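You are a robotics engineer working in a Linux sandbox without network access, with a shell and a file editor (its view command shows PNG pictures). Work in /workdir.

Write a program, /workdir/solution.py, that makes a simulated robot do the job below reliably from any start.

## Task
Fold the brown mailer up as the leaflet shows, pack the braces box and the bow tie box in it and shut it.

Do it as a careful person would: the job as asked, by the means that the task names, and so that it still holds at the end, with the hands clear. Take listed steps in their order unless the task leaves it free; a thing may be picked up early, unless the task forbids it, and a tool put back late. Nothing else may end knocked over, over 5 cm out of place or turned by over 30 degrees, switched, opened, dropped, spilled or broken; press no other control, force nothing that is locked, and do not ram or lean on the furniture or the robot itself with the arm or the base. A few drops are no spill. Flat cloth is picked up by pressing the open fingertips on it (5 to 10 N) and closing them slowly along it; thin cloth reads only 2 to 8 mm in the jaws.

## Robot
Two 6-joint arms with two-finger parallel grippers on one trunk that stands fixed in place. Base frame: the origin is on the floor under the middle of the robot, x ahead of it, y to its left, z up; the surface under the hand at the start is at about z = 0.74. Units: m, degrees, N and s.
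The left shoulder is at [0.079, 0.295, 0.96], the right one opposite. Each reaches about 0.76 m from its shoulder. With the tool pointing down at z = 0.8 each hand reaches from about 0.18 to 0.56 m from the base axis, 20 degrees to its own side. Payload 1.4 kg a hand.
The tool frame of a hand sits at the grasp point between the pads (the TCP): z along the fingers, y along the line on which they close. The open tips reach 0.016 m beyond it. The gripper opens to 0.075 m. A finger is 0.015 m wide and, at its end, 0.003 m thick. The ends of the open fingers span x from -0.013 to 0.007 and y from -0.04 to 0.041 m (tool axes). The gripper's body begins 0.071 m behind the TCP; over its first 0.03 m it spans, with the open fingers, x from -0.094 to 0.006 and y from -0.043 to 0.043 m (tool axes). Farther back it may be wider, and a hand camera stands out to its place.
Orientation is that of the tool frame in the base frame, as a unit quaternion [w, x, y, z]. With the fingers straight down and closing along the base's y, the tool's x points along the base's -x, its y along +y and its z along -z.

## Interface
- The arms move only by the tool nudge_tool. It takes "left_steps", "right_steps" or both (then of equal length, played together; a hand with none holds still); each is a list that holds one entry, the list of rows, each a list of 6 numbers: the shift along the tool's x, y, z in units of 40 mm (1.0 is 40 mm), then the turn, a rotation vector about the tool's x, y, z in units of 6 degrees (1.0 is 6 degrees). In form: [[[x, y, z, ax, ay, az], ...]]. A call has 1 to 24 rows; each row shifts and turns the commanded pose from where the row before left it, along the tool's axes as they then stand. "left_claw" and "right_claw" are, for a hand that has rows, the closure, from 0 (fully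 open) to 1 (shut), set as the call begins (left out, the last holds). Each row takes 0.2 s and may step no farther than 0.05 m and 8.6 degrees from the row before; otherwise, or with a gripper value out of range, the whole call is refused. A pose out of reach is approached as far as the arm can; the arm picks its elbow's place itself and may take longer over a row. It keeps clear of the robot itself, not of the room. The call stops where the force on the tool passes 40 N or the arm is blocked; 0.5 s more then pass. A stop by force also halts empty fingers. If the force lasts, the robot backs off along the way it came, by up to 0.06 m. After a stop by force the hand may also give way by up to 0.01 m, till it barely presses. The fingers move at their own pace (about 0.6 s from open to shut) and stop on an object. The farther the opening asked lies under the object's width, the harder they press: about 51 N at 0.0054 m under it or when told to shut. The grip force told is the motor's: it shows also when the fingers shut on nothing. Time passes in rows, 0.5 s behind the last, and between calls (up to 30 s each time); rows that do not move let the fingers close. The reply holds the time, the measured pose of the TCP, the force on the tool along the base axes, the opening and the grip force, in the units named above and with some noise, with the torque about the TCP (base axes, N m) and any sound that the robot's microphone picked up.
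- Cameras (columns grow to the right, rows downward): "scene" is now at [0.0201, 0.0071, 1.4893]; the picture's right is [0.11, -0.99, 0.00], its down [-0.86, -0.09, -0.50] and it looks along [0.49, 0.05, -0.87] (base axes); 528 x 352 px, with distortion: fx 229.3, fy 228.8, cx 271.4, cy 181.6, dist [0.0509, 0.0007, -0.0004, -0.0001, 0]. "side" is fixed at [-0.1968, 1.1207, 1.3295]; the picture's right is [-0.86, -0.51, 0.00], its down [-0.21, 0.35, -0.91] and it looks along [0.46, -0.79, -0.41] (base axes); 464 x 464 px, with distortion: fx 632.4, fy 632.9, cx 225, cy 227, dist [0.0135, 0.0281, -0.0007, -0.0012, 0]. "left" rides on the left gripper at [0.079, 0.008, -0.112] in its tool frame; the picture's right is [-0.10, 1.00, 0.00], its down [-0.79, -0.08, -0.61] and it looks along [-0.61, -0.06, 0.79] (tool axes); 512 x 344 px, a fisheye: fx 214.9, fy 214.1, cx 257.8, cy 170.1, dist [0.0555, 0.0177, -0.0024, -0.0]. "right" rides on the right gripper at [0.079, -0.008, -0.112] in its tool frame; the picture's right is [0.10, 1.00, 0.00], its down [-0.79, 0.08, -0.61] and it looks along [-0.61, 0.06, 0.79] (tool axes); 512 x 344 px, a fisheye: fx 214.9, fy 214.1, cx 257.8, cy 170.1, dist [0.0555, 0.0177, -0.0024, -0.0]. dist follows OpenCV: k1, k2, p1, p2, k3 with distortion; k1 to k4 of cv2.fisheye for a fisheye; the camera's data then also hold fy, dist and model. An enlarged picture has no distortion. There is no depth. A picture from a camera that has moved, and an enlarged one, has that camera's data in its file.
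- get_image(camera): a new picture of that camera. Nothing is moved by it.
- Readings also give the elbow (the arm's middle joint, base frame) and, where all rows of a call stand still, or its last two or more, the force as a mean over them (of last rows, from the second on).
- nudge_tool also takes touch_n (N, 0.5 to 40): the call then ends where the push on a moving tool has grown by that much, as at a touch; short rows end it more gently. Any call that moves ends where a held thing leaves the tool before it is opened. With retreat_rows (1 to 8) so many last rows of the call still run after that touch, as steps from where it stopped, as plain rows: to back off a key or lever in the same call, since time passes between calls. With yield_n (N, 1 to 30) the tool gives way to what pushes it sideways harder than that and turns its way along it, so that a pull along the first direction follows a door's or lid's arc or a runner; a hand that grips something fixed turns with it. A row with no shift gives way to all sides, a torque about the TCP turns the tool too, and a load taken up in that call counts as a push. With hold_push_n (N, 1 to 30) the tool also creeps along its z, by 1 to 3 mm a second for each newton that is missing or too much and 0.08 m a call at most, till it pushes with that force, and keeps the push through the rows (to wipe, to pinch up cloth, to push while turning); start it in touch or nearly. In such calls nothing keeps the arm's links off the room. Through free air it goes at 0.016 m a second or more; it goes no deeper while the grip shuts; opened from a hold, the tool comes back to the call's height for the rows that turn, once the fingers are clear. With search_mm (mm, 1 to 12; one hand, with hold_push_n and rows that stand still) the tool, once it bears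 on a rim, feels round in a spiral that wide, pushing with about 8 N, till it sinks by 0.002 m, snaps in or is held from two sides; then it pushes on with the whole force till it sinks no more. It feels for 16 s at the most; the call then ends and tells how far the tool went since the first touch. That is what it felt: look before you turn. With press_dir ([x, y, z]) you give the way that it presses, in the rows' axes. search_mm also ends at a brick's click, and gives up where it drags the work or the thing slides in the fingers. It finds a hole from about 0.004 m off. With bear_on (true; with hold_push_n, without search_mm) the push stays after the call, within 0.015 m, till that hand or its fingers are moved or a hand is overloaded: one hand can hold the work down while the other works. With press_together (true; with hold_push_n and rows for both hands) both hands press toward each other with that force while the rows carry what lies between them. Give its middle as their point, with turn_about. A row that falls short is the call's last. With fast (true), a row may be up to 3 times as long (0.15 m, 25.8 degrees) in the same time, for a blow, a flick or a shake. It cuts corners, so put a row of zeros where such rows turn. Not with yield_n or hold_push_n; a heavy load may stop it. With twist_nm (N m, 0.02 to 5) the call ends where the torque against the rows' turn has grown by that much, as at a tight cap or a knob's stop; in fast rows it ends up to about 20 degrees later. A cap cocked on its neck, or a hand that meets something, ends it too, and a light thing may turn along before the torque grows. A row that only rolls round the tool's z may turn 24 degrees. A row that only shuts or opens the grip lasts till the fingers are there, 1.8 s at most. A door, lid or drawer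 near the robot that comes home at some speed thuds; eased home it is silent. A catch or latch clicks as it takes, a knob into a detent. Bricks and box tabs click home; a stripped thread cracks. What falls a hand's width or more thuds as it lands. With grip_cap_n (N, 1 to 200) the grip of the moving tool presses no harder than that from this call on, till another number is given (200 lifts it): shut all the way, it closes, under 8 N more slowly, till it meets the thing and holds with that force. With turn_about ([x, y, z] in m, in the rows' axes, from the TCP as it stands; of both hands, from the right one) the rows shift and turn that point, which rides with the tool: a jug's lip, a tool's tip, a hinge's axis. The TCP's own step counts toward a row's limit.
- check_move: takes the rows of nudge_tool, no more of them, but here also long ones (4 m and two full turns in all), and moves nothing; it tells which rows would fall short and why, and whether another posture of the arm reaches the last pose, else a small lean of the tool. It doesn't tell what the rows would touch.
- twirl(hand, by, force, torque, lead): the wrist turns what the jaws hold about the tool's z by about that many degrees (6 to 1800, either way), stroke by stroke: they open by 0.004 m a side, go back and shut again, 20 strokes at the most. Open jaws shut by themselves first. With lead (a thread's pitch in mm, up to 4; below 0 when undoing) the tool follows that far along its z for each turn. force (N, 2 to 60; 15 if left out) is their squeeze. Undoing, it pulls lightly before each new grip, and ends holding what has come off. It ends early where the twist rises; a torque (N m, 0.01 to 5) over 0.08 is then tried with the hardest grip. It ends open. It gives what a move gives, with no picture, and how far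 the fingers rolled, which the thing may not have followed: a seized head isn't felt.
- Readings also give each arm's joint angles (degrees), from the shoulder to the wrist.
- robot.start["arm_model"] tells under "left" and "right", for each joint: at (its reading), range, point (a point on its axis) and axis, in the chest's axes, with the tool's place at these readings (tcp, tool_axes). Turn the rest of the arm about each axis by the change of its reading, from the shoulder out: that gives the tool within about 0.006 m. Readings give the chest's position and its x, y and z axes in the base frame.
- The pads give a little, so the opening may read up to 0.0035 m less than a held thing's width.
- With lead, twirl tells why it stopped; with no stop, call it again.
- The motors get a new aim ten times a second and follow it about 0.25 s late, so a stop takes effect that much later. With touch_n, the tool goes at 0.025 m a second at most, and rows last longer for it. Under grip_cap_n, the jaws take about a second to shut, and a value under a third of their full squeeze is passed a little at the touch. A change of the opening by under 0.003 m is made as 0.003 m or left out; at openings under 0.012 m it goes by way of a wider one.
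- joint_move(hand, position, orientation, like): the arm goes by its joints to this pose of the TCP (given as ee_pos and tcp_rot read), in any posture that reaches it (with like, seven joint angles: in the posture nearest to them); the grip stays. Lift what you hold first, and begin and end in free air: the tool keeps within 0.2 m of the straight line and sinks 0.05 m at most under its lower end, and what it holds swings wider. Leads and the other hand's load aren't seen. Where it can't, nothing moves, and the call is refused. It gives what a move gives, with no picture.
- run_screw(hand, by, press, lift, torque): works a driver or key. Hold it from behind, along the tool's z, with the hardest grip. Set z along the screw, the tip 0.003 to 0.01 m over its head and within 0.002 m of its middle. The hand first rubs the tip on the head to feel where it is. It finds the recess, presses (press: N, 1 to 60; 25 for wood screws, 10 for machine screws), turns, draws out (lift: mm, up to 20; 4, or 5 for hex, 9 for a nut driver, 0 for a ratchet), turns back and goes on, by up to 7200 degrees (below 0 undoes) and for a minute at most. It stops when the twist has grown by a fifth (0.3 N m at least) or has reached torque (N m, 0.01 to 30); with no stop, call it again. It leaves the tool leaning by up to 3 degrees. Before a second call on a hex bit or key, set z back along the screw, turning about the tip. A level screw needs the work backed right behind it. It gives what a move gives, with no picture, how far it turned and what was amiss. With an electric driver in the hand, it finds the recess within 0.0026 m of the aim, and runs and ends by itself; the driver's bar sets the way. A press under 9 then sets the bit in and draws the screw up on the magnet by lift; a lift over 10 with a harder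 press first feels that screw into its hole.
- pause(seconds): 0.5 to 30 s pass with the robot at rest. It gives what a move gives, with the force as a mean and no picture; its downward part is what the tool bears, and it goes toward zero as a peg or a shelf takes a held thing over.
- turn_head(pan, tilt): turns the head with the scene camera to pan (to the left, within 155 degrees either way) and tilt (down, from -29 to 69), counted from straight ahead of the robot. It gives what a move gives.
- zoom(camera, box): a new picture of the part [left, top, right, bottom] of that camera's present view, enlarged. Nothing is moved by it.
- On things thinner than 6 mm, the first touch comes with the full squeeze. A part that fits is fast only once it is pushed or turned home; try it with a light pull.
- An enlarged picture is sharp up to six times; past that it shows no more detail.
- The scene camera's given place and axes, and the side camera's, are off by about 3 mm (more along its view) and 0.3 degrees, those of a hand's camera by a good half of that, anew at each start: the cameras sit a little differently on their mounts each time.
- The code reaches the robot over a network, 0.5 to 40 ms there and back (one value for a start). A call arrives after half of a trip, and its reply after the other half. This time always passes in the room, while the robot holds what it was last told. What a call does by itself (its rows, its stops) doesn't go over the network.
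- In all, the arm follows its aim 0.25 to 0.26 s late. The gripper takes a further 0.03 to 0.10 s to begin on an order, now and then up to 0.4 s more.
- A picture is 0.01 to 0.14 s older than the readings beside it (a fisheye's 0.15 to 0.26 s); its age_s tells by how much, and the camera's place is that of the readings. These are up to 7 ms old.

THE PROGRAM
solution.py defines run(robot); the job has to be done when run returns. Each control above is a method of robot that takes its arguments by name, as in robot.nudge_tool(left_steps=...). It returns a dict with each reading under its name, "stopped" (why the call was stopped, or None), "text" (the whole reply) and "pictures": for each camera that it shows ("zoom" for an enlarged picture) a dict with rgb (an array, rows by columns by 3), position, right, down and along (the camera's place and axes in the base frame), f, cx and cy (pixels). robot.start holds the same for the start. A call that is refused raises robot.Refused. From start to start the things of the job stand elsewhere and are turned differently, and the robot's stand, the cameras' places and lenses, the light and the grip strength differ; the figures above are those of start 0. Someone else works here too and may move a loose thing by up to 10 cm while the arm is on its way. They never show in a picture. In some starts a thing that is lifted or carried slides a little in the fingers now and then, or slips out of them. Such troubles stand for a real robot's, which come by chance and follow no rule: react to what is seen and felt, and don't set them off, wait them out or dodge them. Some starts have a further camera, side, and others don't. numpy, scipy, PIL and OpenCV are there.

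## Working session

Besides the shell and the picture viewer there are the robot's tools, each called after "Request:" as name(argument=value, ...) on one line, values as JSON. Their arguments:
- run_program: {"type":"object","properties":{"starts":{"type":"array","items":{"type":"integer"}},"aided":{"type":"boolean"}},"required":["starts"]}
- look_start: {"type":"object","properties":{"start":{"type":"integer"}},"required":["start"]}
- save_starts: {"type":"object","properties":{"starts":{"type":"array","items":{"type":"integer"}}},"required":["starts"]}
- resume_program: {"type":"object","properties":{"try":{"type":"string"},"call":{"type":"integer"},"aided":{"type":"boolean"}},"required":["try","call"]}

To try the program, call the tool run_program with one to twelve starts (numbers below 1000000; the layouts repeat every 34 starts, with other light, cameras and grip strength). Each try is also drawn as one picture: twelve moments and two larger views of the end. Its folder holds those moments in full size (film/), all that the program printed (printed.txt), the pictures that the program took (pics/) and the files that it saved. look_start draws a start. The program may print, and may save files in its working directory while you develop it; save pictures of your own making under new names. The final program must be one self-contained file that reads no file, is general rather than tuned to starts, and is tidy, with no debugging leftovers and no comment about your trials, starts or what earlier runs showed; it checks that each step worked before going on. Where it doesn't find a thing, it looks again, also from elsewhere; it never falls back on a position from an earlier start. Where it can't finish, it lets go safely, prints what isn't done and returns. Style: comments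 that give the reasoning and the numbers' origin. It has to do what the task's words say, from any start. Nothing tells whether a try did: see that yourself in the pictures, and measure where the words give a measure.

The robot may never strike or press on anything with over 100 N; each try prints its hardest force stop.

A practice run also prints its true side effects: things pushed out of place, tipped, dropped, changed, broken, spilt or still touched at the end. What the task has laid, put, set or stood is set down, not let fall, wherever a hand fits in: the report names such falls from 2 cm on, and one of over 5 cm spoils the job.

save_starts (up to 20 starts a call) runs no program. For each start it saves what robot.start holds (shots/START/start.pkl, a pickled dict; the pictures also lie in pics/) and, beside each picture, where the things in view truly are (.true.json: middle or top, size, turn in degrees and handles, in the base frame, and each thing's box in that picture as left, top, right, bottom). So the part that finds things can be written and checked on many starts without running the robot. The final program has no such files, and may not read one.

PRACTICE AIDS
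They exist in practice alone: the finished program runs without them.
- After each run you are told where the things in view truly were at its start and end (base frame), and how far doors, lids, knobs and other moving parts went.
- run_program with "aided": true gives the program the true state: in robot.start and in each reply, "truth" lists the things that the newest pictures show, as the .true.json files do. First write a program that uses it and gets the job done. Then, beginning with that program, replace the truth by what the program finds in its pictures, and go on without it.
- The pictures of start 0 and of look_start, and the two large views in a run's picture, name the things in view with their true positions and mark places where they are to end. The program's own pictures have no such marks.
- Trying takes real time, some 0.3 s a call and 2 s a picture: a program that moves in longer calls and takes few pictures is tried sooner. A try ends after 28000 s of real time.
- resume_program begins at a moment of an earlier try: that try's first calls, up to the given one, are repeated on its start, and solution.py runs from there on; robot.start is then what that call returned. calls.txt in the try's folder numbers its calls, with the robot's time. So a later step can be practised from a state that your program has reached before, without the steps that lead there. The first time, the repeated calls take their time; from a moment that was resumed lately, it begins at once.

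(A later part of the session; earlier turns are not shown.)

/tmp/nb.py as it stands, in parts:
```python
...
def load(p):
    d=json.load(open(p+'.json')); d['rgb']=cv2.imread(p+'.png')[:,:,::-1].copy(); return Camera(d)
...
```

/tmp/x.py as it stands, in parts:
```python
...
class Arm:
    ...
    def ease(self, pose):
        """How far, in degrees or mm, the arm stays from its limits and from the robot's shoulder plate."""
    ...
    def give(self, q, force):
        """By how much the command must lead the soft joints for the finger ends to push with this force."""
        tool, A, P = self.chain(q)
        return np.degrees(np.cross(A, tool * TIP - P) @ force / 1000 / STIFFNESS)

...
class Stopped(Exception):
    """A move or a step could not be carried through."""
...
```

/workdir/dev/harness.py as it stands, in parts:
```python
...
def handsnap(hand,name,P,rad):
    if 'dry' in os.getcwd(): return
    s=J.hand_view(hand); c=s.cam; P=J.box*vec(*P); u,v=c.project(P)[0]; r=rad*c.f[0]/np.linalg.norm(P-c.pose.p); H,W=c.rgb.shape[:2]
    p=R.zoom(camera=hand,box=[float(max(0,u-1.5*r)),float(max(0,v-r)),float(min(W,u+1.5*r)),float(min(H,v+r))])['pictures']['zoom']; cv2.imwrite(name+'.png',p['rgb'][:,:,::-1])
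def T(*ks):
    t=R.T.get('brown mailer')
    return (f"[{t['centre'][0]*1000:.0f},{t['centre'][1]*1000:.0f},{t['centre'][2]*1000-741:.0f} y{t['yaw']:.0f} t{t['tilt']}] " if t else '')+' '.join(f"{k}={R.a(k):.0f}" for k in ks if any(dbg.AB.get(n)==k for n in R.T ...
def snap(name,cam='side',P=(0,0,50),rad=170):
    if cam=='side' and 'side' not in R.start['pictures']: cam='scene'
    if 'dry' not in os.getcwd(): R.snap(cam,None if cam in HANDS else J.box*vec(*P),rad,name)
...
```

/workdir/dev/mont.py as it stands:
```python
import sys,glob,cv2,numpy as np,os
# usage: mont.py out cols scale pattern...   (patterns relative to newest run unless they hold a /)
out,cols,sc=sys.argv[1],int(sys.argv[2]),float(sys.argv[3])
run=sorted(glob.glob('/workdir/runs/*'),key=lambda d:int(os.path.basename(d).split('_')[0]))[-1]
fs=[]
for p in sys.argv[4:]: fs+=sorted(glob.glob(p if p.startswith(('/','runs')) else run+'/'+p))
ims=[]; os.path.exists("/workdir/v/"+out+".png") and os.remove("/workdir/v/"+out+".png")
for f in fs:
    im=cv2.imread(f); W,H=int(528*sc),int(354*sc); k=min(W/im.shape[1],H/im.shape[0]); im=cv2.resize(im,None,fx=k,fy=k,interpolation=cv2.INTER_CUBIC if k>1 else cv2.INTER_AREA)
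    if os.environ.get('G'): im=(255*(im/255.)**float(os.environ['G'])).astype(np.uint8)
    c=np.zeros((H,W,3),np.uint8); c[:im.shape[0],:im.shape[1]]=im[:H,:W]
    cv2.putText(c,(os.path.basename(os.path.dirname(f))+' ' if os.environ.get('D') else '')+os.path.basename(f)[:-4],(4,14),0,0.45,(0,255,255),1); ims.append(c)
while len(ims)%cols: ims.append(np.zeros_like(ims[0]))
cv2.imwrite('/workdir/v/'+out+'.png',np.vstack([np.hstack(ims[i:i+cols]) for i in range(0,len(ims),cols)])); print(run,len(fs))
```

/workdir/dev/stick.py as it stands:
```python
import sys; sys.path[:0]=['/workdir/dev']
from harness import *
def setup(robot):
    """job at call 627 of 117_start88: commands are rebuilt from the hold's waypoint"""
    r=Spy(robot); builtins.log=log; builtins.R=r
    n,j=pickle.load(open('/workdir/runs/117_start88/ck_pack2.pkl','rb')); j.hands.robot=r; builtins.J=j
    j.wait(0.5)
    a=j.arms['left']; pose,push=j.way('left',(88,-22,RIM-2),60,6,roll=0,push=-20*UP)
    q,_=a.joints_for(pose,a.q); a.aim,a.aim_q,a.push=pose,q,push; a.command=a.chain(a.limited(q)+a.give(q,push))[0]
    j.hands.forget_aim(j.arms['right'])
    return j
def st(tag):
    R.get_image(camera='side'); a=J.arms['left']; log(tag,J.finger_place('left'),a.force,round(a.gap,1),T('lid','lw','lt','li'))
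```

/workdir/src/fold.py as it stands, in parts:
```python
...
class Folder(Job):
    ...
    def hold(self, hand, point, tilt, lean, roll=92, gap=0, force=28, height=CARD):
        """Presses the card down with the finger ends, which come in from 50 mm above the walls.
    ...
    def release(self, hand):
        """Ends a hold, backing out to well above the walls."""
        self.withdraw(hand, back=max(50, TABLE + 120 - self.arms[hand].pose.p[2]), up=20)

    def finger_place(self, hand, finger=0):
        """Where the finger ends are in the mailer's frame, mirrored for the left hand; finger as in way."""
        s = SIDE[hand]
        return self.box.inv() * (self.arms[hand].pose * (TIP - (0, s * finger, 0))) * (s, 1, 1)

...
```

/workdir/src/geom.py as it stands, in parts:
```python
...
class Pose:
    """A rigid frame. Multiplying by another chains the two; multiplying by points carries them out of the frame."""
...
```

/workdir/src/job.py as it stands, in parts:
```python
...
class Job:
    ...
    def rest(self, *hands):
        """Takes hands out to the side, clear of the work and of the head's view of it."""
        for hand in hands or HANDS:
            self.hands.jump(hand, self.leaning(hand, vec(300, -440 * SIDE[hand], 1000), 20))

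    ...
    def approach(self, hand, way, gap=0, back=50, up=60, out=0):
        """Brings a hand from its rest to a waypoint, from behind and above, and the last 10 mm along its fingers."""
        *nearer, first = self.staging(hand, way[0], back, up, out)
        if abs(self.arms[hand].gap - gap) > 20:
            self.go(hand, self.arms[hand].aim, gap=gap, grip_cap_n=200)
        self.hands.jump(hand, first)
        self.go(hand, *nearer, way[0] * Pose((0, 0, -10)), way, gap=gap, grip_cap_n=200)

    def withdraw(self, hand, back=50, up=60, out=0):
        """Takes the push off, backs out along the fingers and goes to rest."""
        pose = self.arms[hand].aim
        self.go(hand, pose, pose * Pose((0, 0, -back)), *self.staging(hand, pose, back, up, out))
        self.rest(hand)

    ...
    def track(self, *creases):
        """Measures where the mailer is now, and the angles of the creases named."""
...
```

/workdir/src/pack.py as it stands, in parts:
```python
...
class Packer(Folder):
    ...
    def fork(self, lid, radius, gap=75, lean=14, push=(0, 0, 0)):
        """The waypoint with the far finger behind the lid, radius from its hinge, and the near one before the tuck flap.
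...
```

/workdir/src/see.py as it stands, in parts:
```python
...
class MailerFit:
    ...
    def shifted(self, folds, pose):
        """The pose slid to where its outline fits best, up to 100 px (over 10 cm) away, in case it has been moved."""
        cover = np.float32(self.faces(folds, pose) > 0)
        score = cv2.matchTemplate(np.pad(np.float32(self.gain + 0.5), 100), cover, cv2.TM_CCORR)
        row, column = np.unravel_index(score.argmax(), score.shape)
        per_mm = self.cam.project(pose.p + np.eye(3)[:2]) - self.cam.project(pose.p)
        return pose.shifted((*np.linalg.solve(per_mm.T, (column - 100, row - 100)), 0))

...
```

View /workdir/v/a.png

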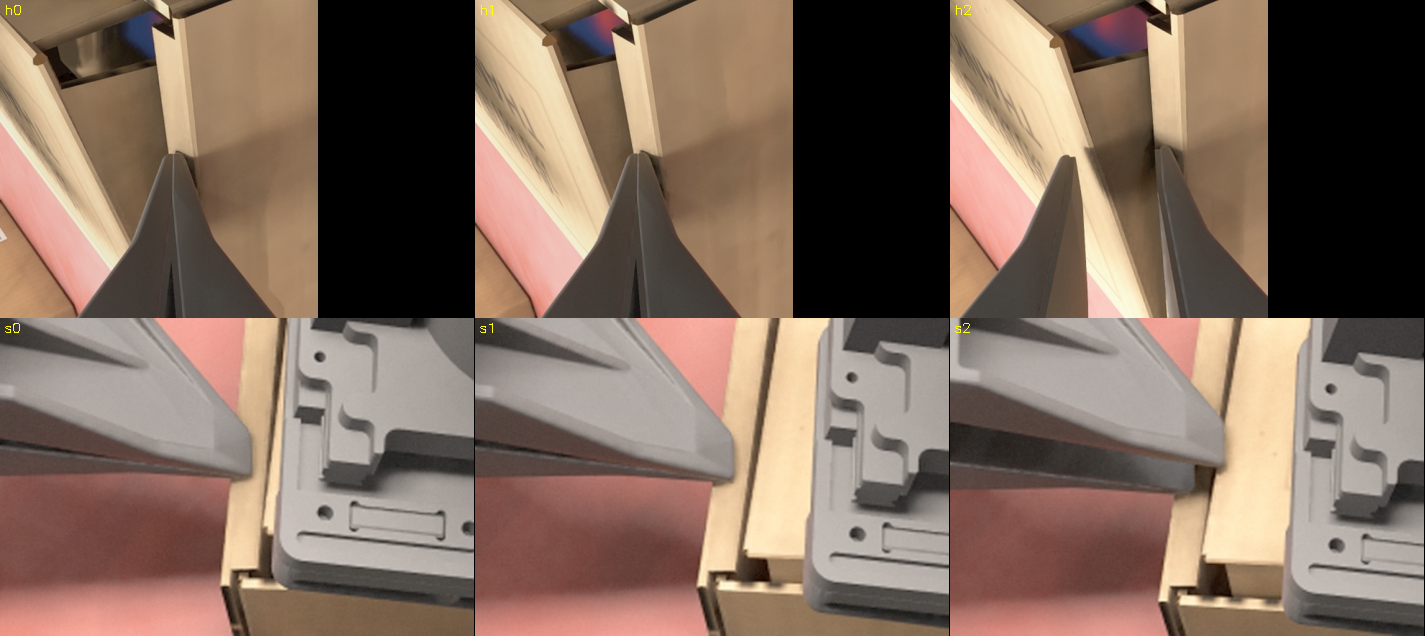

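```bash
cd /workdir && cat > solution.py <<'E'
import sys; sys.path[:0]=['/workdir/dev']
from stick import *
def run(robot):
    j=setup(robot); a=j.arms['left']; st('start')
    j.withdraw('right', back=30, up=70); st('right off')
    j.hold("right", (0, -32), 12, 12, force=22, height=RIM); st('pressed')
    pose=a.aim; j.go('left',pose); st('off')
    for b in (5,10,20,40,60):
        j.go('left',pose*Pose((0,0,-b))); st(f'back {b}')
    log(j.arms['right'].force)
    j.release('right'); st('end')
E
```

```text
(no output)
```

Request:
resume_program(try="117_start88", call=627, aided=true)

```text
start 88: the program ran to its end; ended at 964 s after 25 calls; force stops 0; side effects: none; picture: runs/121_start88/film.png
truly, at the start (base frame, m): brown mailer middle [0.427, 0.084, 0.741], turned -65.0 degrees; braces box middle [0.435, -0.225, 0.749], turned -173.0 degrees; brown mailer inside top [0.431, 0.086, 0.743], turned -65.0 degrees; bow tie box middle [0.479, 0.365, 0.749], turned 11.0 degrees; brown mailer right front ear middle [0.397, -0.056, 0.741], turned to -0.0 degrees (shut 90.0, open 0.0); brown mailer front wall middle [0.348, 0.047, 0.741], turned to 0.0 degrees (shut 90.0, open 0.0); brown mailer right outer wall middle [0.479, -0.029, 0.741], turned to -0.0 degrees (shut 90.0, open 0.0); brown mailer left front ear middle [0.301, 0.152, 0.741], turned to -0.0 degrees (shut 90.0, open 0.0); brown mailer right wall top middle [0.493, -0.059, 0.741], turned to 0.0 degrees (shut 90.0, open 0.0); brown mailer right inner wall middle [0.507, -0.09, 0.741], turned to 0.0 degrees (shut 90.0, open 0.0); brown mailer left outer wall middle [0.375, 0.196, 0.741], turned to -0.0 degrees (shut 90.0, open 0.0); brown mailer left inner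 wall middle [0.347, 0.257, 0.741], turned to 0.0 degrees (shut 90.0, open 0.0); brown mailer right back ear middle [0.553, 0.016, 0.741], turned to 0.0 degrees (shut 90.0, open 0.0); brown mailer back wall middle [0.506, 0.121, 0.741], turned to -0.0 degrees (shut 90.0, open 0.0); brown mailer left wall top middle [0.361, 0.227, 0.741], turned to 0.0 degrees (shut 90.0, open 0.0); brown mailer left back ear middle [0.456, 0.224, 0.741], turned to 0.0 degrees (shut 90.0, open 0.0)
truly, at the end (base frame, m): brown mailer middle [0.389, 0.033, 0.741], turned -70.0 degrees; braces box middle [0.389, 0.032, 0.752], turned -70.0 degrees; brown mailer inside top [0.392, 0.035, 0.743], turned -70.0 degrees; bow tie box middle [0.391, 0.038, 0.77], turned -70.0 degrees; brown mailer left lid wing middle [0.37, 0.112, 0.838], turned to 93.4 degrees (shut 90.0, open 0.0); brown mailer left wall top middle [0.357, 0.118, 0.803], turned to 82.6 degrees (shut 90.0, open 0.0); brown mailer left outer wall middle [0.356, 0.121, 0.772], turned to 89.6 degrees (shut 90.0, open 0.0); brown mailer lid middle [0.416, 0.043, 0.849], turned to 32.5 degrees (shut 90.0, open 0.0); brown mailer tuck flap middle [0.366, 0.025, 0.884], turned to 84.8 degrees (shut 90.0, open 0.0); brown mailer back wall middle [0.442, 0.053, 0.772], turned to 89.0 degrees (shut 90.0, open 0.0); brown mailer front wall middle [0.335, 0.013, 0.772], turned to 89.1 degrees (shut 90.0, open 0.0); brown mailer right lid wing middle [0.426, -0.039, 0.838], turned to 92.9 degrees (shut 90.0, open 0.0); brown mailer right wall top middle [0.42, -0.051, 0.803], turned to 83.0 degrees (shut 90.0, open 0.0); brown mailer right inner wall middle [0.419, -0.048, 0.773], turned to 96.2 degrees (shut 90.0, open 0.0); brown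 mailer right outer wall middle [0.421, -0.055, 0.772], turned to 89.6 degrees (shut 90.0, open 0.0); brown mailer right front ear middle [0.39, -0.062, 0.771], turned to 89.5 degrees (shut 90.0, open 0.0)
truly, parts that move: brown mailer right front ear turns from 90 (shut) to 0 (open) degrees: -0 at the start, -0 to 89.5 on the way, 89.5 at the end; brown mailer front wall turns from 90 (shut) to 0 (open) degrees: 0 at the start, 0 to 89.6 on the way, 89.1 at the end; brown mailer right outer wall turns from 90 (shut) to 0 (open) degrees: -0 at the start, -0 to 89.6 on the way, 89.6 at the end; brown mailer left front ear turns from 90 (shut) to 0 (open) degrees: -0 at the start, -0 to -0 on the way, -0 at the end; brown mailer right wall top turns from 90 (shut) to 0 (open) degrees: 0 at the start, 0 to 83 on the way, 83 at the end; brown mailer right inner wall turns from 90 (shut) to 0 (open) degrees: 0 at the start, 0 to 96.3 on the way, 96.2 at the end; brown mailer left outer wall turns from 90 (shut) to 0 (open) degrees: -0 at the start, -0 to 89.7 on the way, 89.6 at the end; brown mailer left inner wall turns from 90 (shut) to 0 (open) degrees: 0 at the start, 0 to 0 on the way, 0 at the end
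```

```bash
cd /workdir && D=$(ls runs | tail -1) && echo $D && cut -c1-170 runs/$D/log.txt | head -40
```

```text
121_start88
start [ 89.7 -22.5  59.5] [ 0.5  0.  18.3] 0.0 [388,-1,0 y-91 t0] lid=78 lw=93 lt=83
right off [ 89.5 -22.5  59.5] [ 0.9 -0.2 20.4] 0.0 [388,-1,0 y-92 t0] lid=42 lw=93 lt=83
  hold [  6.6 -53.4  52.1] [-3.   2.9 16.2]
pressed [ 89.7 -22.3  59.4] [ 1.2 -0.3 17. ] 0.0 [389,-1,0 y-91 t0] lid=71 lw=93 lt=83
off [ 88.  -22.1  63.6] [-0.2  1.1 -0.1] 0.0 [389,-1,0 y-91 t0] lid=71 lw=93 lt=83
back 5 [ 90.7 -20.8  64.4] [ 0.8 -5.9 -5.2] 0.0 [389,-1,0 y-91 t0] lid=72 lw=93 lt=83
   ~~ 15 nudge_tool [1. 6. 0.] 1.0 
back 10 [ 95.5 -21.7  64.2] [ 1.4 -4.8 -5.2] 0.0 [390,5,0 y-90 t0] lid=66 lw=93 lt=83
   ~~ 17 nudge_tool [ 3. 11.  2.] 2.0 
back 20 [104.5 -22.1  67.5] [ 0.8 -6.9 -6.9] 0.0 [393,16,2 y-88 t1] lid=65 lw=93 lt=83
   ~~ 19 nudge_tool [ 4. 22.  4.] 4.0 
back 40 [122.1 -23.8  74.7] [ 3.5 -8.8 -8.5] 0.0 [397,38,6 y-84 t3] lid=64 lw=93 lt=83
   ~~ 21 nudge_tool [ 2. 22.  6.] 4.0 
back 60 [137.4 -27.3  86.1] [ -1.6 -11.8  -7.8] 0.0 [399,60,12 y-80 t7] lid=50 lw=93 lt=83
[ 0.6 10.1 10.9]
   ~~ 23 nudge_tool [-11. -27. -12.] 10.0 release:28/withdraw:87
end [138.4 -28.8  92.4] [ 1.1 -1.2 -2.2] 0.0 [389,33,0 y-70 t0] lid=32 lw=93 lt=83
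```

```bash
cd /workdir && cat > solution.py <<'E'
import sys; sys.path[:0]=['/workdir/dev']
from stick import *
def run(robot):
    j=setup(robot); a=j.arms['left']; st('start')
    j.go("right", j.fork(88, 80, 75, -5, -10 * UP), j.fork(90, 85, 75, -5, -26 * UP), gap=75, step=6); st('pinned'); log(j.arms['right'].force,j.finger_place('right',0))
    snap('s0','side',(-60,-22,64),90); handsnap('left','h0',(-88,-22,60),40)
    pose=a.aim; j.go('left',pose); st('off')
    for b in (5,10,20,40,60):
        j.go('left',pose*Pose((0,0,-b))); st(f'back {b}')
    log(j.arms['right'].force)
    j.rest('left'); j.withdraw("right", back=30, up=70); st('end')
E
```

```text
(no output)
```

Request:
resume_program(try="117_start88", call=627, aided=true)

```text
start 88: the program ran to its end; ended at 959 s after 25 calls; force stops 0; side effects: wj mailer on the floor; picture: runs/122_start88/film.png
truly, at the start (base frame, m): brown mailer middle [0.427, 0.084, 0.741], turned -65.0 degrees; braces box middle [0.435, -0.225, 0.749], turned -173.0 degrees; brown mailer inside top [0.431, 0.086, 0.743], turned -65.0 degrees; bow tie box middle [0.479, 0.365, 0.749], turned 11.0 degrees; brown mailer right front ear middle [0.397, -0.056, 0.741], turned to -0.0 degrees (shut 90.0, open 0.0); brown mailer front wall middle [0.348, 0.047, 0.741], turned to 0.0 degrees (shut 90.0, open 0.0); brown mailer right outer wall middle [0.479, -0.029, 0.741], turned to -0.0 degrees (shut 90.0, open 0.0); brown mailer left front ear middle [0.301, 0.152, 0.741], turned to -0.0 degrees (shut 90.0, open 0.0); brown mailer right wall top middle [0.493, -0.059, 0.741], turned to 0.0 degrees (shut 90.0, open 0.0); brown mailer right inner wall middle [0.507, -0.09, 0.741], turned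 to 0.0 degrees (shut 90.0, open 0.0); brown mailer left outer wall middle [0.375, 0.196, 0.741], turned to -0.0 degrees (shut 90.0, open 0.0); brown mailer left inner wall middle [0.347, 0.257, 0.741], turned to 0.0 degrees (shut 90.0, open 0.0); brown mailer right back ear middle [0.553, 0.016, 0.741], turned to 0.0 degrees (shut 90.0, open 0.0); brown mailer back wall middle [0.506, 0.121, 0.741], turned to -0.0 degrees (shut 90.0, open 0.0); brown mailer left wall top middle [0.361, 0.227, 0.741], turned to 0.0 degrees (shut 90.0, open 0.0); brown mailer left back ear middle [0.456, 0.224, 0.741], turned to 0.0 degrees (shut 90.0, open 0.0)
truly, at the end (base frame, m): brown mailer middle [0.081, 0.497, 0.001], turned 114.0 degrees
truly, parts that move: brown mailer right front ear turns from 90 (shut) to 0 (open) degrees: -0 at the start, -0 to 89.5 on the way, 89.5 at the end; brown mailer front wall turns from 90 (shut) to 0 (open) degrees: 0 at the start, 0 to 89.6 on the way, 89.2 at the end; brown mailer right outer wall turns from 90 (shut) to 0 (open) degrees: -0 at the start, -0 to 89.6 on the way, 89.6 at the end; brown mailer left front ear turns from 90 (shut) to 0 (open) degrees: -0 at the start, -0 to 89.5 on the way, 89.5 at the end; brown mailer right wall top turns from 90 (shut) to 0 (open) degrees: 0 at the start, 0 to 83.9 on the way, 83.9 at the end; brown mailer right inner wall turns from 90 (shut) to 0 (open) degrees: 0 at the start, 0 to 96.3 on the way, 96.1 at the end; brown mailer left outer wall turns from 90 (shut) to 0 (open) degrees: -0 at the start, -0 to 89.8 on the way, 89.6 at the end; brown mailer left inner wall turns from 90 (shut) to 0 (open) degrees: 0 at the start, 0 to 96.8 on the way, 96.8 at the end
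```

```bash
cd /workdir && D=$(ls runs | tail -1) && echo $D && cut -c1-170 runs/$D/log.txt | head -40; cat > dev/map3.py <<'E'
import sys,pickle; sys.path[:0]=['/workdir/src','/workdir/dev']
from harness import *
n,j=pickle.load(open('/workdir/runs/117_start88/ck_pack2.pkl','rb'))
a=j.arms['left']
for tilt in (60,68,75,82):
  for roll in (0,92):
    print(tilt,roll,[(lean,yaw,round(a.ease(j.way('left',(88,-22,64),tilt,lean,yaw,roll)[0]))) for lean in (-15,6,25) for yaw in (-20,0,20)])
E
python3 dev/map3.py
```

```text
122_start88
start [ 89.7 -22.5  59.5] [ 0.5  0.  18.3] 0.0 [388,-1,0 y-91 t0] lid=78 lw=93 lt=83
pinned [ 89.8 -22.4  59.4] [ 0.7  0.  17.5] 0.0 [388,-1,0 y-92 t0] lid=91 lw=93 lt=83
[ 0.5  1.7 16.1] [ 10.4 -66.2  60.3]
off [ 87.7 -22.6  63.1] [-3.4 -0.1  2.3] 0.0 [388,-1,0 y-92 t0] lid=91 lw=93 lt=83 li=97
back 5 [ 90.3 -21.   64.3] [ 1.4 -5.1 -4.2] 0.0 [388,-1,0 y-92 t0] lid=91 lw=93 lt=83 li=97
   ~~ 14 nudge_tool [-1.  4.  0.] 0.0 
back 10 [ 94.4 -22.1  64.4] [-0.4 -7.1 -6.2] 0.0 [387,3,0 y-92 t0] lid=91 lw=93 lt=83 li=97
   ~~ 16 nudge_tool [-1. 10.  0.] 0.0 
back 20 [105.1 -22.7  64.7] [ 1.7 -7.6 -8.2] 0.0 [386,13,0 y-92 t0] lid=91 lw=93 lt=83 li=97
   ~~ 18 nudge_tool [ 1. 21.  4.] 0.0 
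back 40 [123.7 -22.5  71.8] [ 1.2 -9.  -9.8] 0.0 [387,34,4 y-92 t2] lid=91 lw=93 lt=83 li=97
   ~~ 20 nudge_tool [ 1. 22.  4.] 1.0 
back 60 [141.7 -23.6  80.3] [  2.5  -9.3 -10.6] 0.0 [388,56,8 y-91 t5] lid=91 lw=93 lt=83 li=97
[-0.9  6.  14.8]
   ~~ 22 joint_move [-221.  471.   16.] 192.0 rest:48
   ~~ 23 nudge_tool [ -86.  -30. -764.] 13.0 withdraw:87
   >> 23  ['heard: thud, thud, thud']
end [440.4 -88.8 259.6] [ 0.3  0.7 -0.9] 0.0 [81,497,-740 y114 t0] lid=91 lw=93 lt=82 li=97
60 0 [(-15, -20, 1), (-15, 0, 26), (-15, 20, 27), (6, -20, 26), (6, 0, 30), (6, 20, 28), (25, -20, 28), (25, 0, 26), (25, 20, 14)]
60 92 [(-15, -20, -8), (-15, 0, 24), (-15, 20, 29), (6, -20, 21), (6, 0, 33), (6, 20, 22), (25, -20, 31), (25, 0, 18), (25, 20, 13)]
68 0 [(-15, -20, -10), (-15, 0, 19), (-15, 20, 20), (6, -20, 19), (6, 0, 22), (6, 20, 25), (25, -20, 20), (25, 0, 21), (25, 20, -6)]
68 92 [(-15, -20, -112), (-15, 0, 14), (-15, 20, 22), (6, -20, 13), (6, 0, 25), (6, 20, 17), (25, -20, 23), (25, 0, 15), (25, 20, -1)]
75 0 [(-15, -20, -110), (-15, 0, 13), (-15, 20, 14), (6, -20, 13), (6, 0, 15), (6, 20, 7), (25, -20, 14), (25, 0, 4), (25, 20, -111)]
75 92 [(-15, -20, -112), (-15, 0, 1), (-15, 20, 16), (6, -20, 2), (6, 0, 18), (6, 20, 4), (25, -20, 17), (25, 0, 0), (25, 20, -118)]
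82 0 [(-15, -20, -114), (-15, 0, 8), (-15, 20, 9), (6, -20, 7), (6, 0, 10), (6, 20, -111), (25, -20, 9), (25, 0, -111), (25, 20, -111)]
82 92 [(-15, -20, -112), (-15, 0, -112), (-15, 20, 11), (6, -20, -112), (6, 0, 12), (6, 20, -111), (25, -20, 11), (25, 0, -111), (25, 20, -123)]
```

```bash
cd /workdir && cat >> dev/stick.py <<'E'
def fresh(robot,ck='117_start88/ck_pack2'):
    r=Spy(robot); r.watch=False; builtins.log=log; builtins.R=r
    n,j=pickle.load(open(f'/workdir/runs/{ck}.pkl','rb')); j.hands.robot=r; builtins.J=j; j.track(); return j
def probe(j,x,tilt,roll,force,y=-22,lean=6,wig=5,first=False,z=0):
    a=j.arms['left']; w=lambda h,f=(0,0,0),dx=0: j.way('left',(x+dx,y,RIM+z+h),tilt,lean,roll=roll,push=f)
    if first: j.approach('left',w(12),0,back=49,up=20)
    else: j.go('left',w(12))
    j.go('left',w(0),w(-2,(0,0,-force)),step=5)
    R.get_image(camera='side'); p0=j.finger_place('left'); t0=T('lt','li'); f0=a.force
    if wig: j.go('left',*[w(-2,(sx*wig,sy*wig,-force)) for sx,sy in ((1,0),(0,1),(-1,0),(0,-1),(0,0))])
    R.get_image(camera='side'); p1=j.finger_place('left'); t1=T('lt','li'); c=np.array(R.T['brown mailer']['centre'])
    pose=a.aim; j.go('left',pose,pose*Pose((0,0,-14))); R.get_image(camera='side'); d=1000*np.linalg.norm(R.T['brown mailer']['centre']-c)
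    log(x,tilt,roll,force,p0,round(f0[2]),t0,'|',p1,t1,'| moved',round(d),'STUCK' if d>6 else '')
    if d>6: raise Stopped('stuck')
    j.go('left',a.aim.shifted(15*UP)); j.track()
E
cat > solution.py <<'E'
import sys; sys.path[:0]=['/workdir/dev']
from stick import *
def run(robot):
    j=fresh(robot); L=builtins.log; builtins.DUMP=lambda *a:None
    for i,x in enumerate([88,87,89,86,90,85,91,88.5,92,87.5,93,89.5,94,86.5,90.5,95,91.5,84,92.5,96]):
        probe(j,x,60,0,20,first=i==0)
E
```

```text
(no output)
```

Request:
resume_program(try="117_start88", call=612, aided=true)

```text
start 88: the program ran to its end; ended at 1117 s after 183 calls; force stops 0; side effects: none; picture: runs/123_start88/film.png
truly, at the start (base frame, m): brown mailer middle [0.427, 0.084, 0.741], turned -65.0 degrees; braces box middle [0.435, -0.225, 0.749], turned -173.0 degrees; brown mailer inside top [0.431, 0.086, 0.743], turned -65.0 degrees; bow tie box middle [0.479, 0.365, 0.749], turned 11.0 degrees; brown mailer right front ear middle [0.397, -0.056, 0.741], turned to -0.0 degrees (shut 90.0, open 0.0); brown mailer front wall middle [0.348, 0.047, 0.741], turned to 0.0 degrees (shut 90.0, open 0.0); brown mailer right outer wall middle [0.479, -0.029, 0.741], turned to -0.0 degrees (shut 90.0, open 0.0); brown mailer left front ear middle [0.301, 0.152, 0.741], turned to -0.0 degrees (shut 90.0, open 0.0); brown mailer right wall top middle [0.493, -0.059, 0.741], turned to 0.0 degrees (shut 90.0, open 0.0); brown mailer right inner wall middle [0.507, -0.09, 0.741], turned to 0.0 degrees (shut 90.0, open 0.0); brown mailer left outer wall middle [0.375, 0.196, 0.741], turned to -0.0 degrees (shut 90.0, open 0.0); brown mailer left inner wall middle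 [0.347, 0.257, 0.741], turned to 0.0 degrees (shut 90.0, open 0.0); brown mailer right back ear middle [0.553, 0.016, 0.741], turned to 0.0 degrees (shut 90.0, open 0.0); brown mailer back wall middle [0.506, 0.121, 0.741], turned to -0.0 degrees (shut 90.0, open 0.0); brown mailer left wall top middle [0.361, 0.227, 0.741], turned to 0.0 degrees (shut 90.0, open 0.0); brown mailer left back ear middle [0.456, 0.224, 0.741], turned to 0.0 degrees (shut 90.0, open 0.0)
truly, at the end (base frame, m): brown mailer middle [0.391, -0.008, 0.741], turned -89.0 degrees; braces box middle [0.39, -0.01, 0.752], turned -89.0 degrees; brown mailer inside top [0.395, -0.007, 0.743], turned -89.0 degrees; bow tie box middle [0.391, -0.006, 0.77], turned -89.0 degrees; brown mailer left wall top middle [0.389, 0.083, 0.802], turned to 93.3 degrees (shut 90.0, open 0.0); brown mailer left outer wall middle [0.389, 0.086, 0.772], turned to 89.6 degrees (shut 90.0, open 0.0); brown mailer left inner wall middle [0.389, 0.079, 0.772], turned to 86.0 degrees (shut 90.0, open 0.0); brown mailer left lid wing middle [0.467, 0.075, 0.859], turned to 93.4 degrees (shut 90.0, open 0.0); brown mailer front wall middle [0.334, -0.009, 0.772], turned to 89.7 degrees (shut 90.0, open 0.0); brown mailer back wall middle [0.448, -0.006, 0.772], turned to 89.4 degrees (shut 90.0, open 0.0); brown mailer lid middle [0.485, -0.006, 0.843], turned to -41.8 degrees (shut 90.0, open 0.0); brown mailer tuck flap middle [0.504, -0.005, 0.904], turned to 84.4 degrees (shut 90.0, open 0.0); brown mailer right wall top middle [0.393, -0.098, 0.803], turned to 83.0 degrees (shut 90.0, open 0.0); brown mailer right inner wall middle [0.393, -0.094, 0.773], turned to 96.3 degrees (shut 90.0, open 0.0); brown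 mailer right outer wall middle [0.393, -0.101, 0.772], turned to 89.6 degrees (shut 90.0, open 0.0); brown mailer right lid wing middle [0.471, -0.087, 0.859], turned to 92.9 degrees (shut 90.0, open 0.0)
truly, parts that move: brown mailer right front ear turns from 90 (shut) to 0 (open) degrees: -0 at the start, -0 to -0 on the way, -0 at the end; brown mailer front wall turns from 90 (shut) to 0 (open) degrees: 0 at the start, 0 to 89.7 on the way, 89.7 at the end; brown mailer right outer wall turns from 90 (shut) to 0 (open) degrees: -0 at the start, -0 to 89.6 on the way, 89.6 at the end; brown mailer left front ear turns from 90 (shut) to 0 (open) degrees: -0 at the start, -0 to -0 on the way, -0 at the end; brown mailer right wall top turns from 90 (shut) to 0 (open) degrees: 0 at the start, 0 to 83 on the way, 83 at the end; brown mailer right inner wall turns from 90 (shut) to 0 (open) degrees: 0 at the start, 0 to 96.3 on the way, 96.3 at the end; brown mailer left outer wall turns from 90 (shut) to 0 (open) degrees: -0 at the start, -0 to 90.4 on the way, 89.6 at the end; brown mailer left inner wall turns from 90 (shut) to 0 (open) degrees: 0 at the start, 0 to 97 on the way, 86 at the end
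```

```bash
cd /workdir && D=$(ls runs | tail -1) && echo $D && cut -c1-190 runs/$D/log.txt | head -40
```

```text
123_start88
  track [387.5   0.2 -90.1] [390,0,0 y-90 t0]  
88 60 0 20 [ 89.5 -21.7  59.4] 19 [390,0,0 y-90 t0] lt=86 li=94 | [ 88.9 -22.4  59.5] [390,0,0 y-90 t0] lt=88 li=93 | moved 0 
87 60 0 20 [ 88.1 -22.4  59.3] 19 [390,0,0 y-90 t0] lt=90 li=90 | [ 88.1 -22.1  59.2] [390,0,0 y-90 t0] lt=91 li=89 | moved 0 
89 60 0 20 [ 90.7 -22.6  59.2] 20 [390,0,0 y-90 t0] lt=90 li=89 | [ 90.  -21.9  59.3] [390,0,0 y-90 t0] lt=90 li=89 | moved 0 
86 60 0 20 [ 87.7 -22.4  58.9] 19 [390,0,0 y-90 t0] lt=94 li=86 | [ 87.3 -22.5  59. ] [390,0,0 y-90 t0] lt=95 li=86 | moved 0 
90 60 0 20 [ 91.6 -21.4  59. ] 19 [390,0,0 y-90 t0] lt=94 li=86 | [ 91.9 -21.4  59.1] [390,0,0 y-90 t0] lt=94 li=86 | moved 0 
85 60 0 20 [ 87.  -22.   58.5] 19 [390,0,0 y-90 t0] lt=94 li=86 | [ 86.6 -22.1  58.7] [390,0,0 y-90 t0] lt=94 li=86 | moved 0 
91 60 0 20 [ 93.1 -23.5  57.4] 21 [390,0,0 y-90 t0] lt=93 li=86 | [114.  -21.5  22.8] [390,-3,0 y-90 t0] lt=93 li=86 | moved 0 
88.5 60 0 20 [ 90.3 -21.6  58.7] 19 [390,-3,0 y-90 t0] lt=93 li=86 | [ 91.  -24.3  59. ] [390,-3,0 y-90 t0] lt=93 li=86 | moved 0 
92 60 0 20 [116.1 -19.9  22.3] 2 [390,-3,0 y-90 t0] lt=93 li=86 | [116.  -21.5  21.1] [390,-3,0 y-90 t0] lt=93 li=86 | moved 0 
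87.5 60 0 20 [ 90.8 -22.1  58.7] 20 [390,-3,0 y-90 t0] lt=93 li=86 | [ 89.2 -24.9  59.2] [390,-3,0 y-90 t0] lt=93 li=86 | moved 0 
93 60 0 20 [117.4 -20.1  22.2] 0 [390,-3,0 y-90 t0] lt=93 li=86 | [117.5 -21.9  20.5] [390,-3,0 y-90 t0] lt=93 li=86 | moved 0 
89.5 60 0 20 [ 93.2 -23.8  57.8] 19 [390,-3,0 y-90 t0] lt=93 li=86 | [ 92.2 -28.1  57.9] [390,-3,0 y-90 t0] lt=93 li=86 | moved 2 
94 60 0 20 [118.2 -19.8  22.8] 1 [391,-5,0 y-89 t0] lt=93 li=86 | [118.6 -21.9  20.6] [391,-5,0 y-89 t0] lt=93 li=86 | moved 0 
86.5 60 0 20 [ 89.1 -21.7  58.9] 20 [391,-5,0 y-89 t0] lt=93 li=86 | [ 89.  -22.   59.2] [391,-5,0 y-89 t0] lt=93 li=86 | moved 0 
90.5 60 0 20 [114.7 -20.7  23.4] 1 [391,-5,0 y-89 t0] lt=93 li=86 | [114.6 -22.3  22. ] [391,-5,0 y-89 t0] lt=93 li=86 | moved 1 
95 60 0 20 [118.1 -19.8  23.3] -1 [391,-6,0 y-89 t0] lt=93 li=86 | [119.  -22.   23.3] [391,-6,0 y-89 t0] lt=93 li=86 | moved 0 
91.5 60 0 20 [115.2 -20.4  23.6] 1 [391,-6,0 y-89 t0] lt=93 li=86 | [115.3 -21.3  23.3] [391,-6,0 y-89 t0] lt=93 li=86 | moved 1 
84 60 0 20 [ 87.5 -21.2  58.9] 20 [391,-7,0 y-89 t0] lt=94 li=86 | [ 85.9 -22.4  59.1] [391,-7,0 y-89 t0] lt=94 li=86 | moved 0 
92.5 60 0 20 [115.1 -20.5  24.7] 0 [391,-7,0 y-89 t0] lt=93 li=86 | [115.6 -22.8  23.1] [391,-7,0 y-89 t0] lt=93 li=86 | moved 1 
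96 60 0 20 [118.9 -21.   24.6] 1 [391,-8,0 y-89 t0] lt=93 li=86 | [119.8 -21.6  23.6] [391,-8,0 y-89 t0] lt=93 li=86 | moved 0 
```

```bash
cd /workdir && cat > solution.py <<'E'
import sys; sys.path[:0]=['/workdir/dev']
from stick import *
def run(robot):
    j=fresh(robot); builtins.DUMP=lambda *a:None; a=j.arms['left']
    go=j.go; 
    for k,(tilt,xs) in enumerate([(72,[88,90,92,94]),(78,[88,90,92,94,86])]):
      for i,x in enumerate(xs):
        def spy(h,*w,**o):
            r=go(h,*w,**o)
            if i==0 and len(w)==5:
                handsnap('left',f'h{k}',(-88,-22,64),25); log(a.q,a.q+a.give(a.q,a.push))
            return r
        j.go=spy
        probe(j,x,tilt,0,20,first=i==k==0)
E
```

```text
(no output)
```

Request:
resume_program(try="117_start88", call=612, aided=true)

```text
start 88: the program ran to its end; ended at 1010 s after 90 calls; force stops 0; side effects: none; picture: runs/124_start88/film.png
truly, at the start (base frame, m): brown mailer middle [0.427, 0.084, 0.741], turned -65.0 degrees; braces box middle [0.435, -0.225, 0.749], turned -173.0 degrees; brown mailer inside top [0.431, 0.086, 0.743], turned -65.0 degrees; bow tie box middle [0.479, 0.365, 0.749], turned 11.0 degrees; brown mailer right front ear middle [0.397, -0.056, 0.741], turned to -0.0 degrees (shut 90.0, open 0.0); brown mailer front wall middle [0.348, 0.047, 0.741], turned to 0.0 degrees (shut 90.0, open 0.0); brown mailer right outer wall middle [0.479, -0.029, 0.741], turned to -0.0 degrees (shut 90.0, open 0.0); brown mailer left front ear middle [0.301, 0.152, 0.741], turned to -0.0 degrees (shut 90.0, open 0.0); brown mailer right wall top middle [0.493, -0.059, 0.741], turned to 0.0 degrees (shut 90.0, open 0.0); brown mailer right inner wall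 middle [0.507, -0.09, 0.741], turned to 0.0 degrees (shut 90.0, open 0.0); brown mailer left outer wall middle [0.375, 0.196, 0.741], turned to -0.0 degrees (shut 90.0, open 0.0); brown mailer left inner wall middle [0.347, 0.257, 0.741], turned to 0.0 degrees (shut 90.0, open 0.0); brown mailer right back ear middle [0.553, 0.016, 0.741], turned to 0.0 degrees (shut 90.0, open 0.0); brown mailer back wall middle [0.506, 0.121, 0.741], turned to -0.0 degrees (shut 90.0, open 0.0); brown mailer left wall top middle [0.361, 0.227, 0.741], turned to 0.0 degrees (shut 90.0, open 0.0); brown mailer left back ear middle [0.456, 0.224, 0.741], turned to 0.0 degrees (shut 90.0, open 0.0)
truly, at the end (base frame, m): brown mailer middle [0.389, -0.005, 0.741], turned -89.0 degrees; braces box middle [0.388, -0.007, 0.752], turned -89.0 degrees; brown mailer inside top [0.393, -0.005, 0.743], turned -89.0 degrees; bow tie box middle [0.389, -0.003, 0.77], turned -89.0 degrees; brown mailer left wall top middle [0.388, 0.086, 0.802], turned to 91.1 degrees (shut 90.0, open 0.0); brown mailer left outer wall middle [0.388, 0.089, 0.772], turned to 89.5 degrees (shut 90.0, open 0.0); brown mailer left inner wall middle [0.388, 0.082, 0.772], turned to 88.3 degrees (shut 90.0, open 0.0); brown mailer left lid wing middle [0.466, 0.077, 0.859], turned to 93.3 degrees (shut 90.0, open 0.0); brown mailer front wall middle [0.333, -0.005, 0.772], turned to 89.7 degrees (shut 90.0, open 0.0); brown mailer back wall middle [0.446, -0.004, 0.772], turned to 89.4 degrees (shut 90.0, open 0.0); brown mailer lid middle [0.483, -0.004, 0.843], turned to -41.4 degrees (shut 90.0, open 0.0); brown mailer tuck flap middle [0.502, -0.003, 0.904], turned to 84.4 degrees (shut 90.0, open 0.0);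 brown mailer right wall top middle [0.39, -0.095, 0.803], turned to 83.0 degrees (shut 90.0, open 0.0); brown mailer right inner wall middle [0.39, -0.091, 0.773], turned to 96.3 degrees (shut 90.0, open 0.0); brown mailer right outer wall middle [0.39, -0.098, 0.772], turned to 89.6 degrees (shut 90.0, open 0.0); brown mailer right lid wing middle [0.468, -0.085, 0.859], turned to 92.9 degrees (shut 90.0, open 0.0)
truly, parts that move: brown mailer right front ear turns from 90 (shut) to 0 (open) degrees: -0 at the start, -0 to -0 on the way, -0 at the end; brown mailer front wall turns from 90 (shut) to 0 (open) degrees: 0 at the start, 0 to 89.7 on the way, 89.7 at the end; brown mailer right outer wall turns from 90 (shut) to 0 (open) degrees: -0 at the start, -0 to 89.6 on the way, 89.6 at the end; brown mailer left front ear turns from 90 (shut) to 0 (open) degrees: -0 at the start, -0 to 89.7 on the way, 89.5 at the end; brown mailer right wall top turns from 90 (shut) to 0 (open) degrees: 0 at the start, 0 to 83 on the way, 83 at the end; brown mailer right inner wall turns from 90 (shut) to 0 (open) degrees: 0 at the start, 0 to 96.3 on the way, 96.3 at the end; brown mailer left outer wall turns from 90 (shut) to 0 (open) degrees: -0 at the start, -0 to 90.4 on the way, 89.5 at the end; brown mailer left inner wall turns from 90 (shut) to 0 (open) degrees: 0 at the start, 0 to 97 on the way, 88.3 at the end
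```

```bash
cd /workdir && D=$(ls runs | tail -1) && echo $D && cut -c1-190 runs/$D/log.txt | head -40; G=0.7 python3 dev/mont.py a 2 1 'h?.png'
```

```text
124_start88
  track [387.5   0.4 -90.1] [390,0,0 y-90 t0]  
[  5.7  42.  130.3 -26.5  20.3  30.6] [  5.7  43.  130.8 -23.8  32.4  25.1]
88 72 0 20 [ 88.9 -22.   59.7] 18 [390,0,0 y-90 t0] lt=85 li=95 | [ 88.3 -22.3  59.7] [390,0,0 y-90 t0] lt=87 li=93 | moved 0 
90 72 0 20 [ 90.6 -22.1  59.3] 20 [390,0,0 y-90 t0] lt=87 li=92 | [ 90.9 -27.3  57.9] [390,-1,0 y-90 t0] lt=87 li=92 | moved 1 
92 72 0 20 [ 93.  -21.9  57.7] 19 [390,-2,0 y-90 t0] lt=87 li=92 | [ 92.1 -29.3  58.3] [390,-2,0 y-90 t0] lt=87 li=92 | moved 2 
94 72 0 20 [107.2 -14.3  20.7] 2 [390,-4,0 y-90 t0] lt=87 li=92 | [106.8 -15.3  19.3] [390,-4,0 y-90 t0] lt=87 li=92 | moved 1 
[  6.   47.6 132.3 -46.9  16.5  43.6] [  6.   48.6 132.7 -43.   26.7  37.9]
88 78 0 20 [ 86.9 -20.8  60.2] 18 [390,-5,0 y-90 t0] lt=88 li=92 | [ 86.8 -20.4  60.1] [390,-5,0 y-90 t0] lt=89 li=92 | moved 0 
90 78 0 20 [ 89.4 -21.1  59.8] 21 [390,-5,0 y-90 t0] lt=88 li=91 | [ 89.  -21.4  59.8] [390,-5,0 y-90 t0] lt=88 li=91 | moved 1 
92 78 0 20 [ 91.8 -21.2  58.3] 20 [390,-5,0 y-89 t0] lt=88 li=91 | [ 91.3 -23.1  58.5] [390,-5,0 y-89 t0] lt=88 li=91 | moved 0 
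94 78 0 20 [100.8 -10.8  24.1] 0 [390,-5,0 y-89 t0] lt=88 li=91 | [100.5 -11.5  23.5] [390,-5,0 y-89 t0] lt=88 li=91 | moved 1 
86 78 0 20 [ 85.1 -21.4  60.1] 19 [390,-6,0 y-89 t0] lt=92 li=89 | [ 85.  -21.5  60.1] [390,-6,0 y-89 t0] lt=92 li=88 | moved 1 
/workdir/runs/124_start88 2
```

View /workdir/v/a.png

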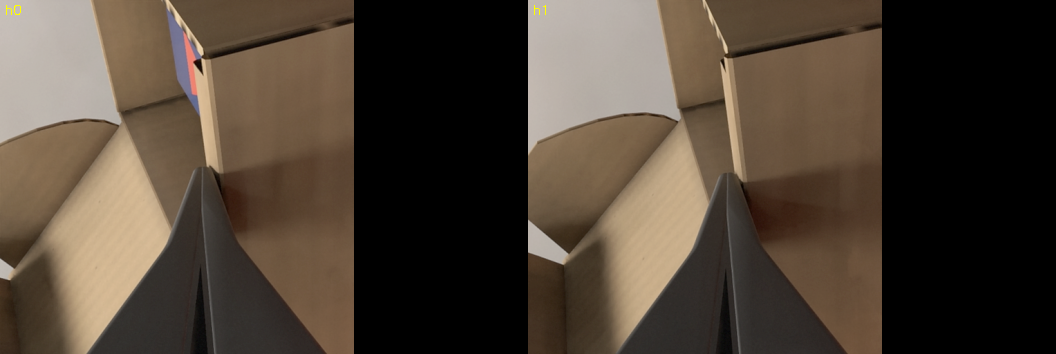

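```bash
cd /workdir && cat > solution.py <<'E'
import sys; sys.path[:0]=['/workdir/dev']
from stick import *
def run(robot):
    j=fresh(robot); builtins.DUMP=lambda *a:None; a=j.arms['left']
    for i,x in enumerate([89.5,89,89.2,88.7,89.4,88.4,89,88.8,88.2,88.6,89.3,88]):
        probe(j,x,60,0,20,first=i==0,wig=(0,3,2)[i%3])
E
```

```text
(no output)
```

Request:
resume_program(try="117_start88", call=612, aided=true)

```text
start 88: the program ran to its end; ended at 1015 s after 107 calls; force stops 0; side effects: none; picture: runs/125_start88/film.png
truly, at the start (base frame, m): brown mailer middle [0.427, 0.084, 0.741], turned -65.0 degrees; braces box middle [0.435, -0.225, 0.749], turned -173.0 degrees; brown mailer inside top [0.431, 0.086, 0.743], turned -65.0 degrees; bow tie box middle [0.479, 0.365, 0.749], turned 11.0 degrees; brown mailer right front ear middle [0.397, -0.056, 0.741], turned to -0.0 degrees (shut 90.0, open 0.0); brown mailer front wall middle [0.348, 0.047, 0.741], turned to 0.0 degrees (shut 90.0, open 0.0); brown mailer right outer wall middle [0.479, -0.029, 0.741], turned to -0.0 degrees (shut 90.0, open 0.0); brown mailer left front ear middle [0.301, 0.152, 0.741], turned to -0.0 degrees (shut 90.0, open 0.0); brown mailer right wall top middle [0.493, -0.059, 0.741], turned to 0.0 degrees (shut 90.0, open 0.0); brown mailer right inner wall middle [0.507, -0.09, 0.741], turned to 0.0 degrees (shut 90.0, open 0.0); brown mailer left outer wall middle [0.375, 0.196, 0.741], turned to -0.0 degrees (shut 90.0, open 0.0); brown mailer left inner wall middle [0.347, 0.257, 0.741], turned to 0.0 degrees (shut 90.0, open 0.0); brown mailer right back ear middle [0.553, 0.016, 0.741], turned to 0.0 degrees (shut 90.0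, open 0.0); brown mailer back wall middle [0.506, 0.121, 0.741], turned to -0.0 degrees (shut 90.0, open 0.0); brown mailer left wall top middle [0.361, 0.227, 0.741], turned to 0.0 degrees (shut 90.0, open 0.0); brown mailer left back ear middle [0.456, 0.224, 0.741], turned to 0.0 degrees (shut 90.0, open 0.0)
truly, at the end (base frame, m): brown mailer middle [0.392, -0.006, 0.741], turned -90.0 degrees; braces box middle [0.39, -0.008, 0.752], turned -89.0 degrees; brown mailer inside top [0.396, -0.006, 0.743], turned -90.0 degrees; bow tie box middle [0.391, -0.004, 0.77], turned -90.0 degrees; brown mailer left wall top middle [0.391, 0.084, 0.803], turned to 83.0 degrees (shut 90.0, open 0.0); brown mailer left outer wall middle [0.391, 0.087, 0.772], turned to 89.6 degrees (shut 90.0, open 0.0); brown mailer left inner wall middle [0.391, 0.08, 0.773], turned to 96.3 degrees (shut 90.0, open 0.0); brown mailer left lid wing middle [0.469, 0.075, 0.859], turned to 93.4 degrees (shut 90.0, open 0.0); brown mailer front wall middle [0.335, -0.007, 0.772], turned to 89.7 degrees (shut 90.0, open 0.0); brown mailer back wall middle [0.448, -0.006, 0.772], turned to 89.4 degrees (shut 90.0, open 0.0); brown mailer lid middle [0.486, -0.005, 0.843], turned to -41.8 degrees (shut 90.0, open 0.0); brown mailer tuck flap middle [0.504, -0.005, 0.904], turned to 84.5 degrees (shut 90.0, open 0.0); brown mailer right wall top middle [0.392, -0.096, 0.803], turned to 83.0 degrees (shut 90.0, open 0.0); brown mailer right inner wall middle [0.392, -0.093, 0.773], turned to 96.3 degrees (shut 90.0, open 0.0); brown mailer right outer wall middle [0.392, -0.1, 0.772], turned to 89.6 degrees (shut 90.0, open 0.0); brown mailer right lid wing middle [0.47, -0.086, 0.859], turned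 to 92.9 degrees (shut 90.0, open 0.0)
truly, parts that move: brown mailer right front ear turns from 90 (shut) to 0 (open) degrees: -0 at the start, -0 to -0 on the way, -0 at the end; brown mailer front wall turns from 90 (shut) to 0 (open) degrees: 0 at the start, 0 to 89.7 on the way, 89.7 at the end; brown mailer right outer wall turns from 90 (shut) to 0 (open) degrees: -0 at the start, -0 to 89.6 on the way, 89.6 at the end; brown mailer left front ear turns from 90 (shut) to 0 (open) degrees: -0 at the start, -0 to -0 on the way, -0 at the end; brown mailer right wall top turns from 90 (shut) to 0 (open) degrees: 0 at the start, 0 to 83 on the way, 83 at the end; brown mailer right inner wall turns from 90 (shut) to 0 (open) degrees: 0 at the start, 0 to 96.3 on the way, 96.3 at the end; brown mailer left outer wall turns from 90 (shut) to 0 (open) degrees: -0 at the start, -0 to 90.4 on the way, 89.6 at the end; brown mailer left inner wall turns from 90 (shut) to 0 (open) degrees: 0 at the start, 0 to 97 on the way, 96.3 at the end
```

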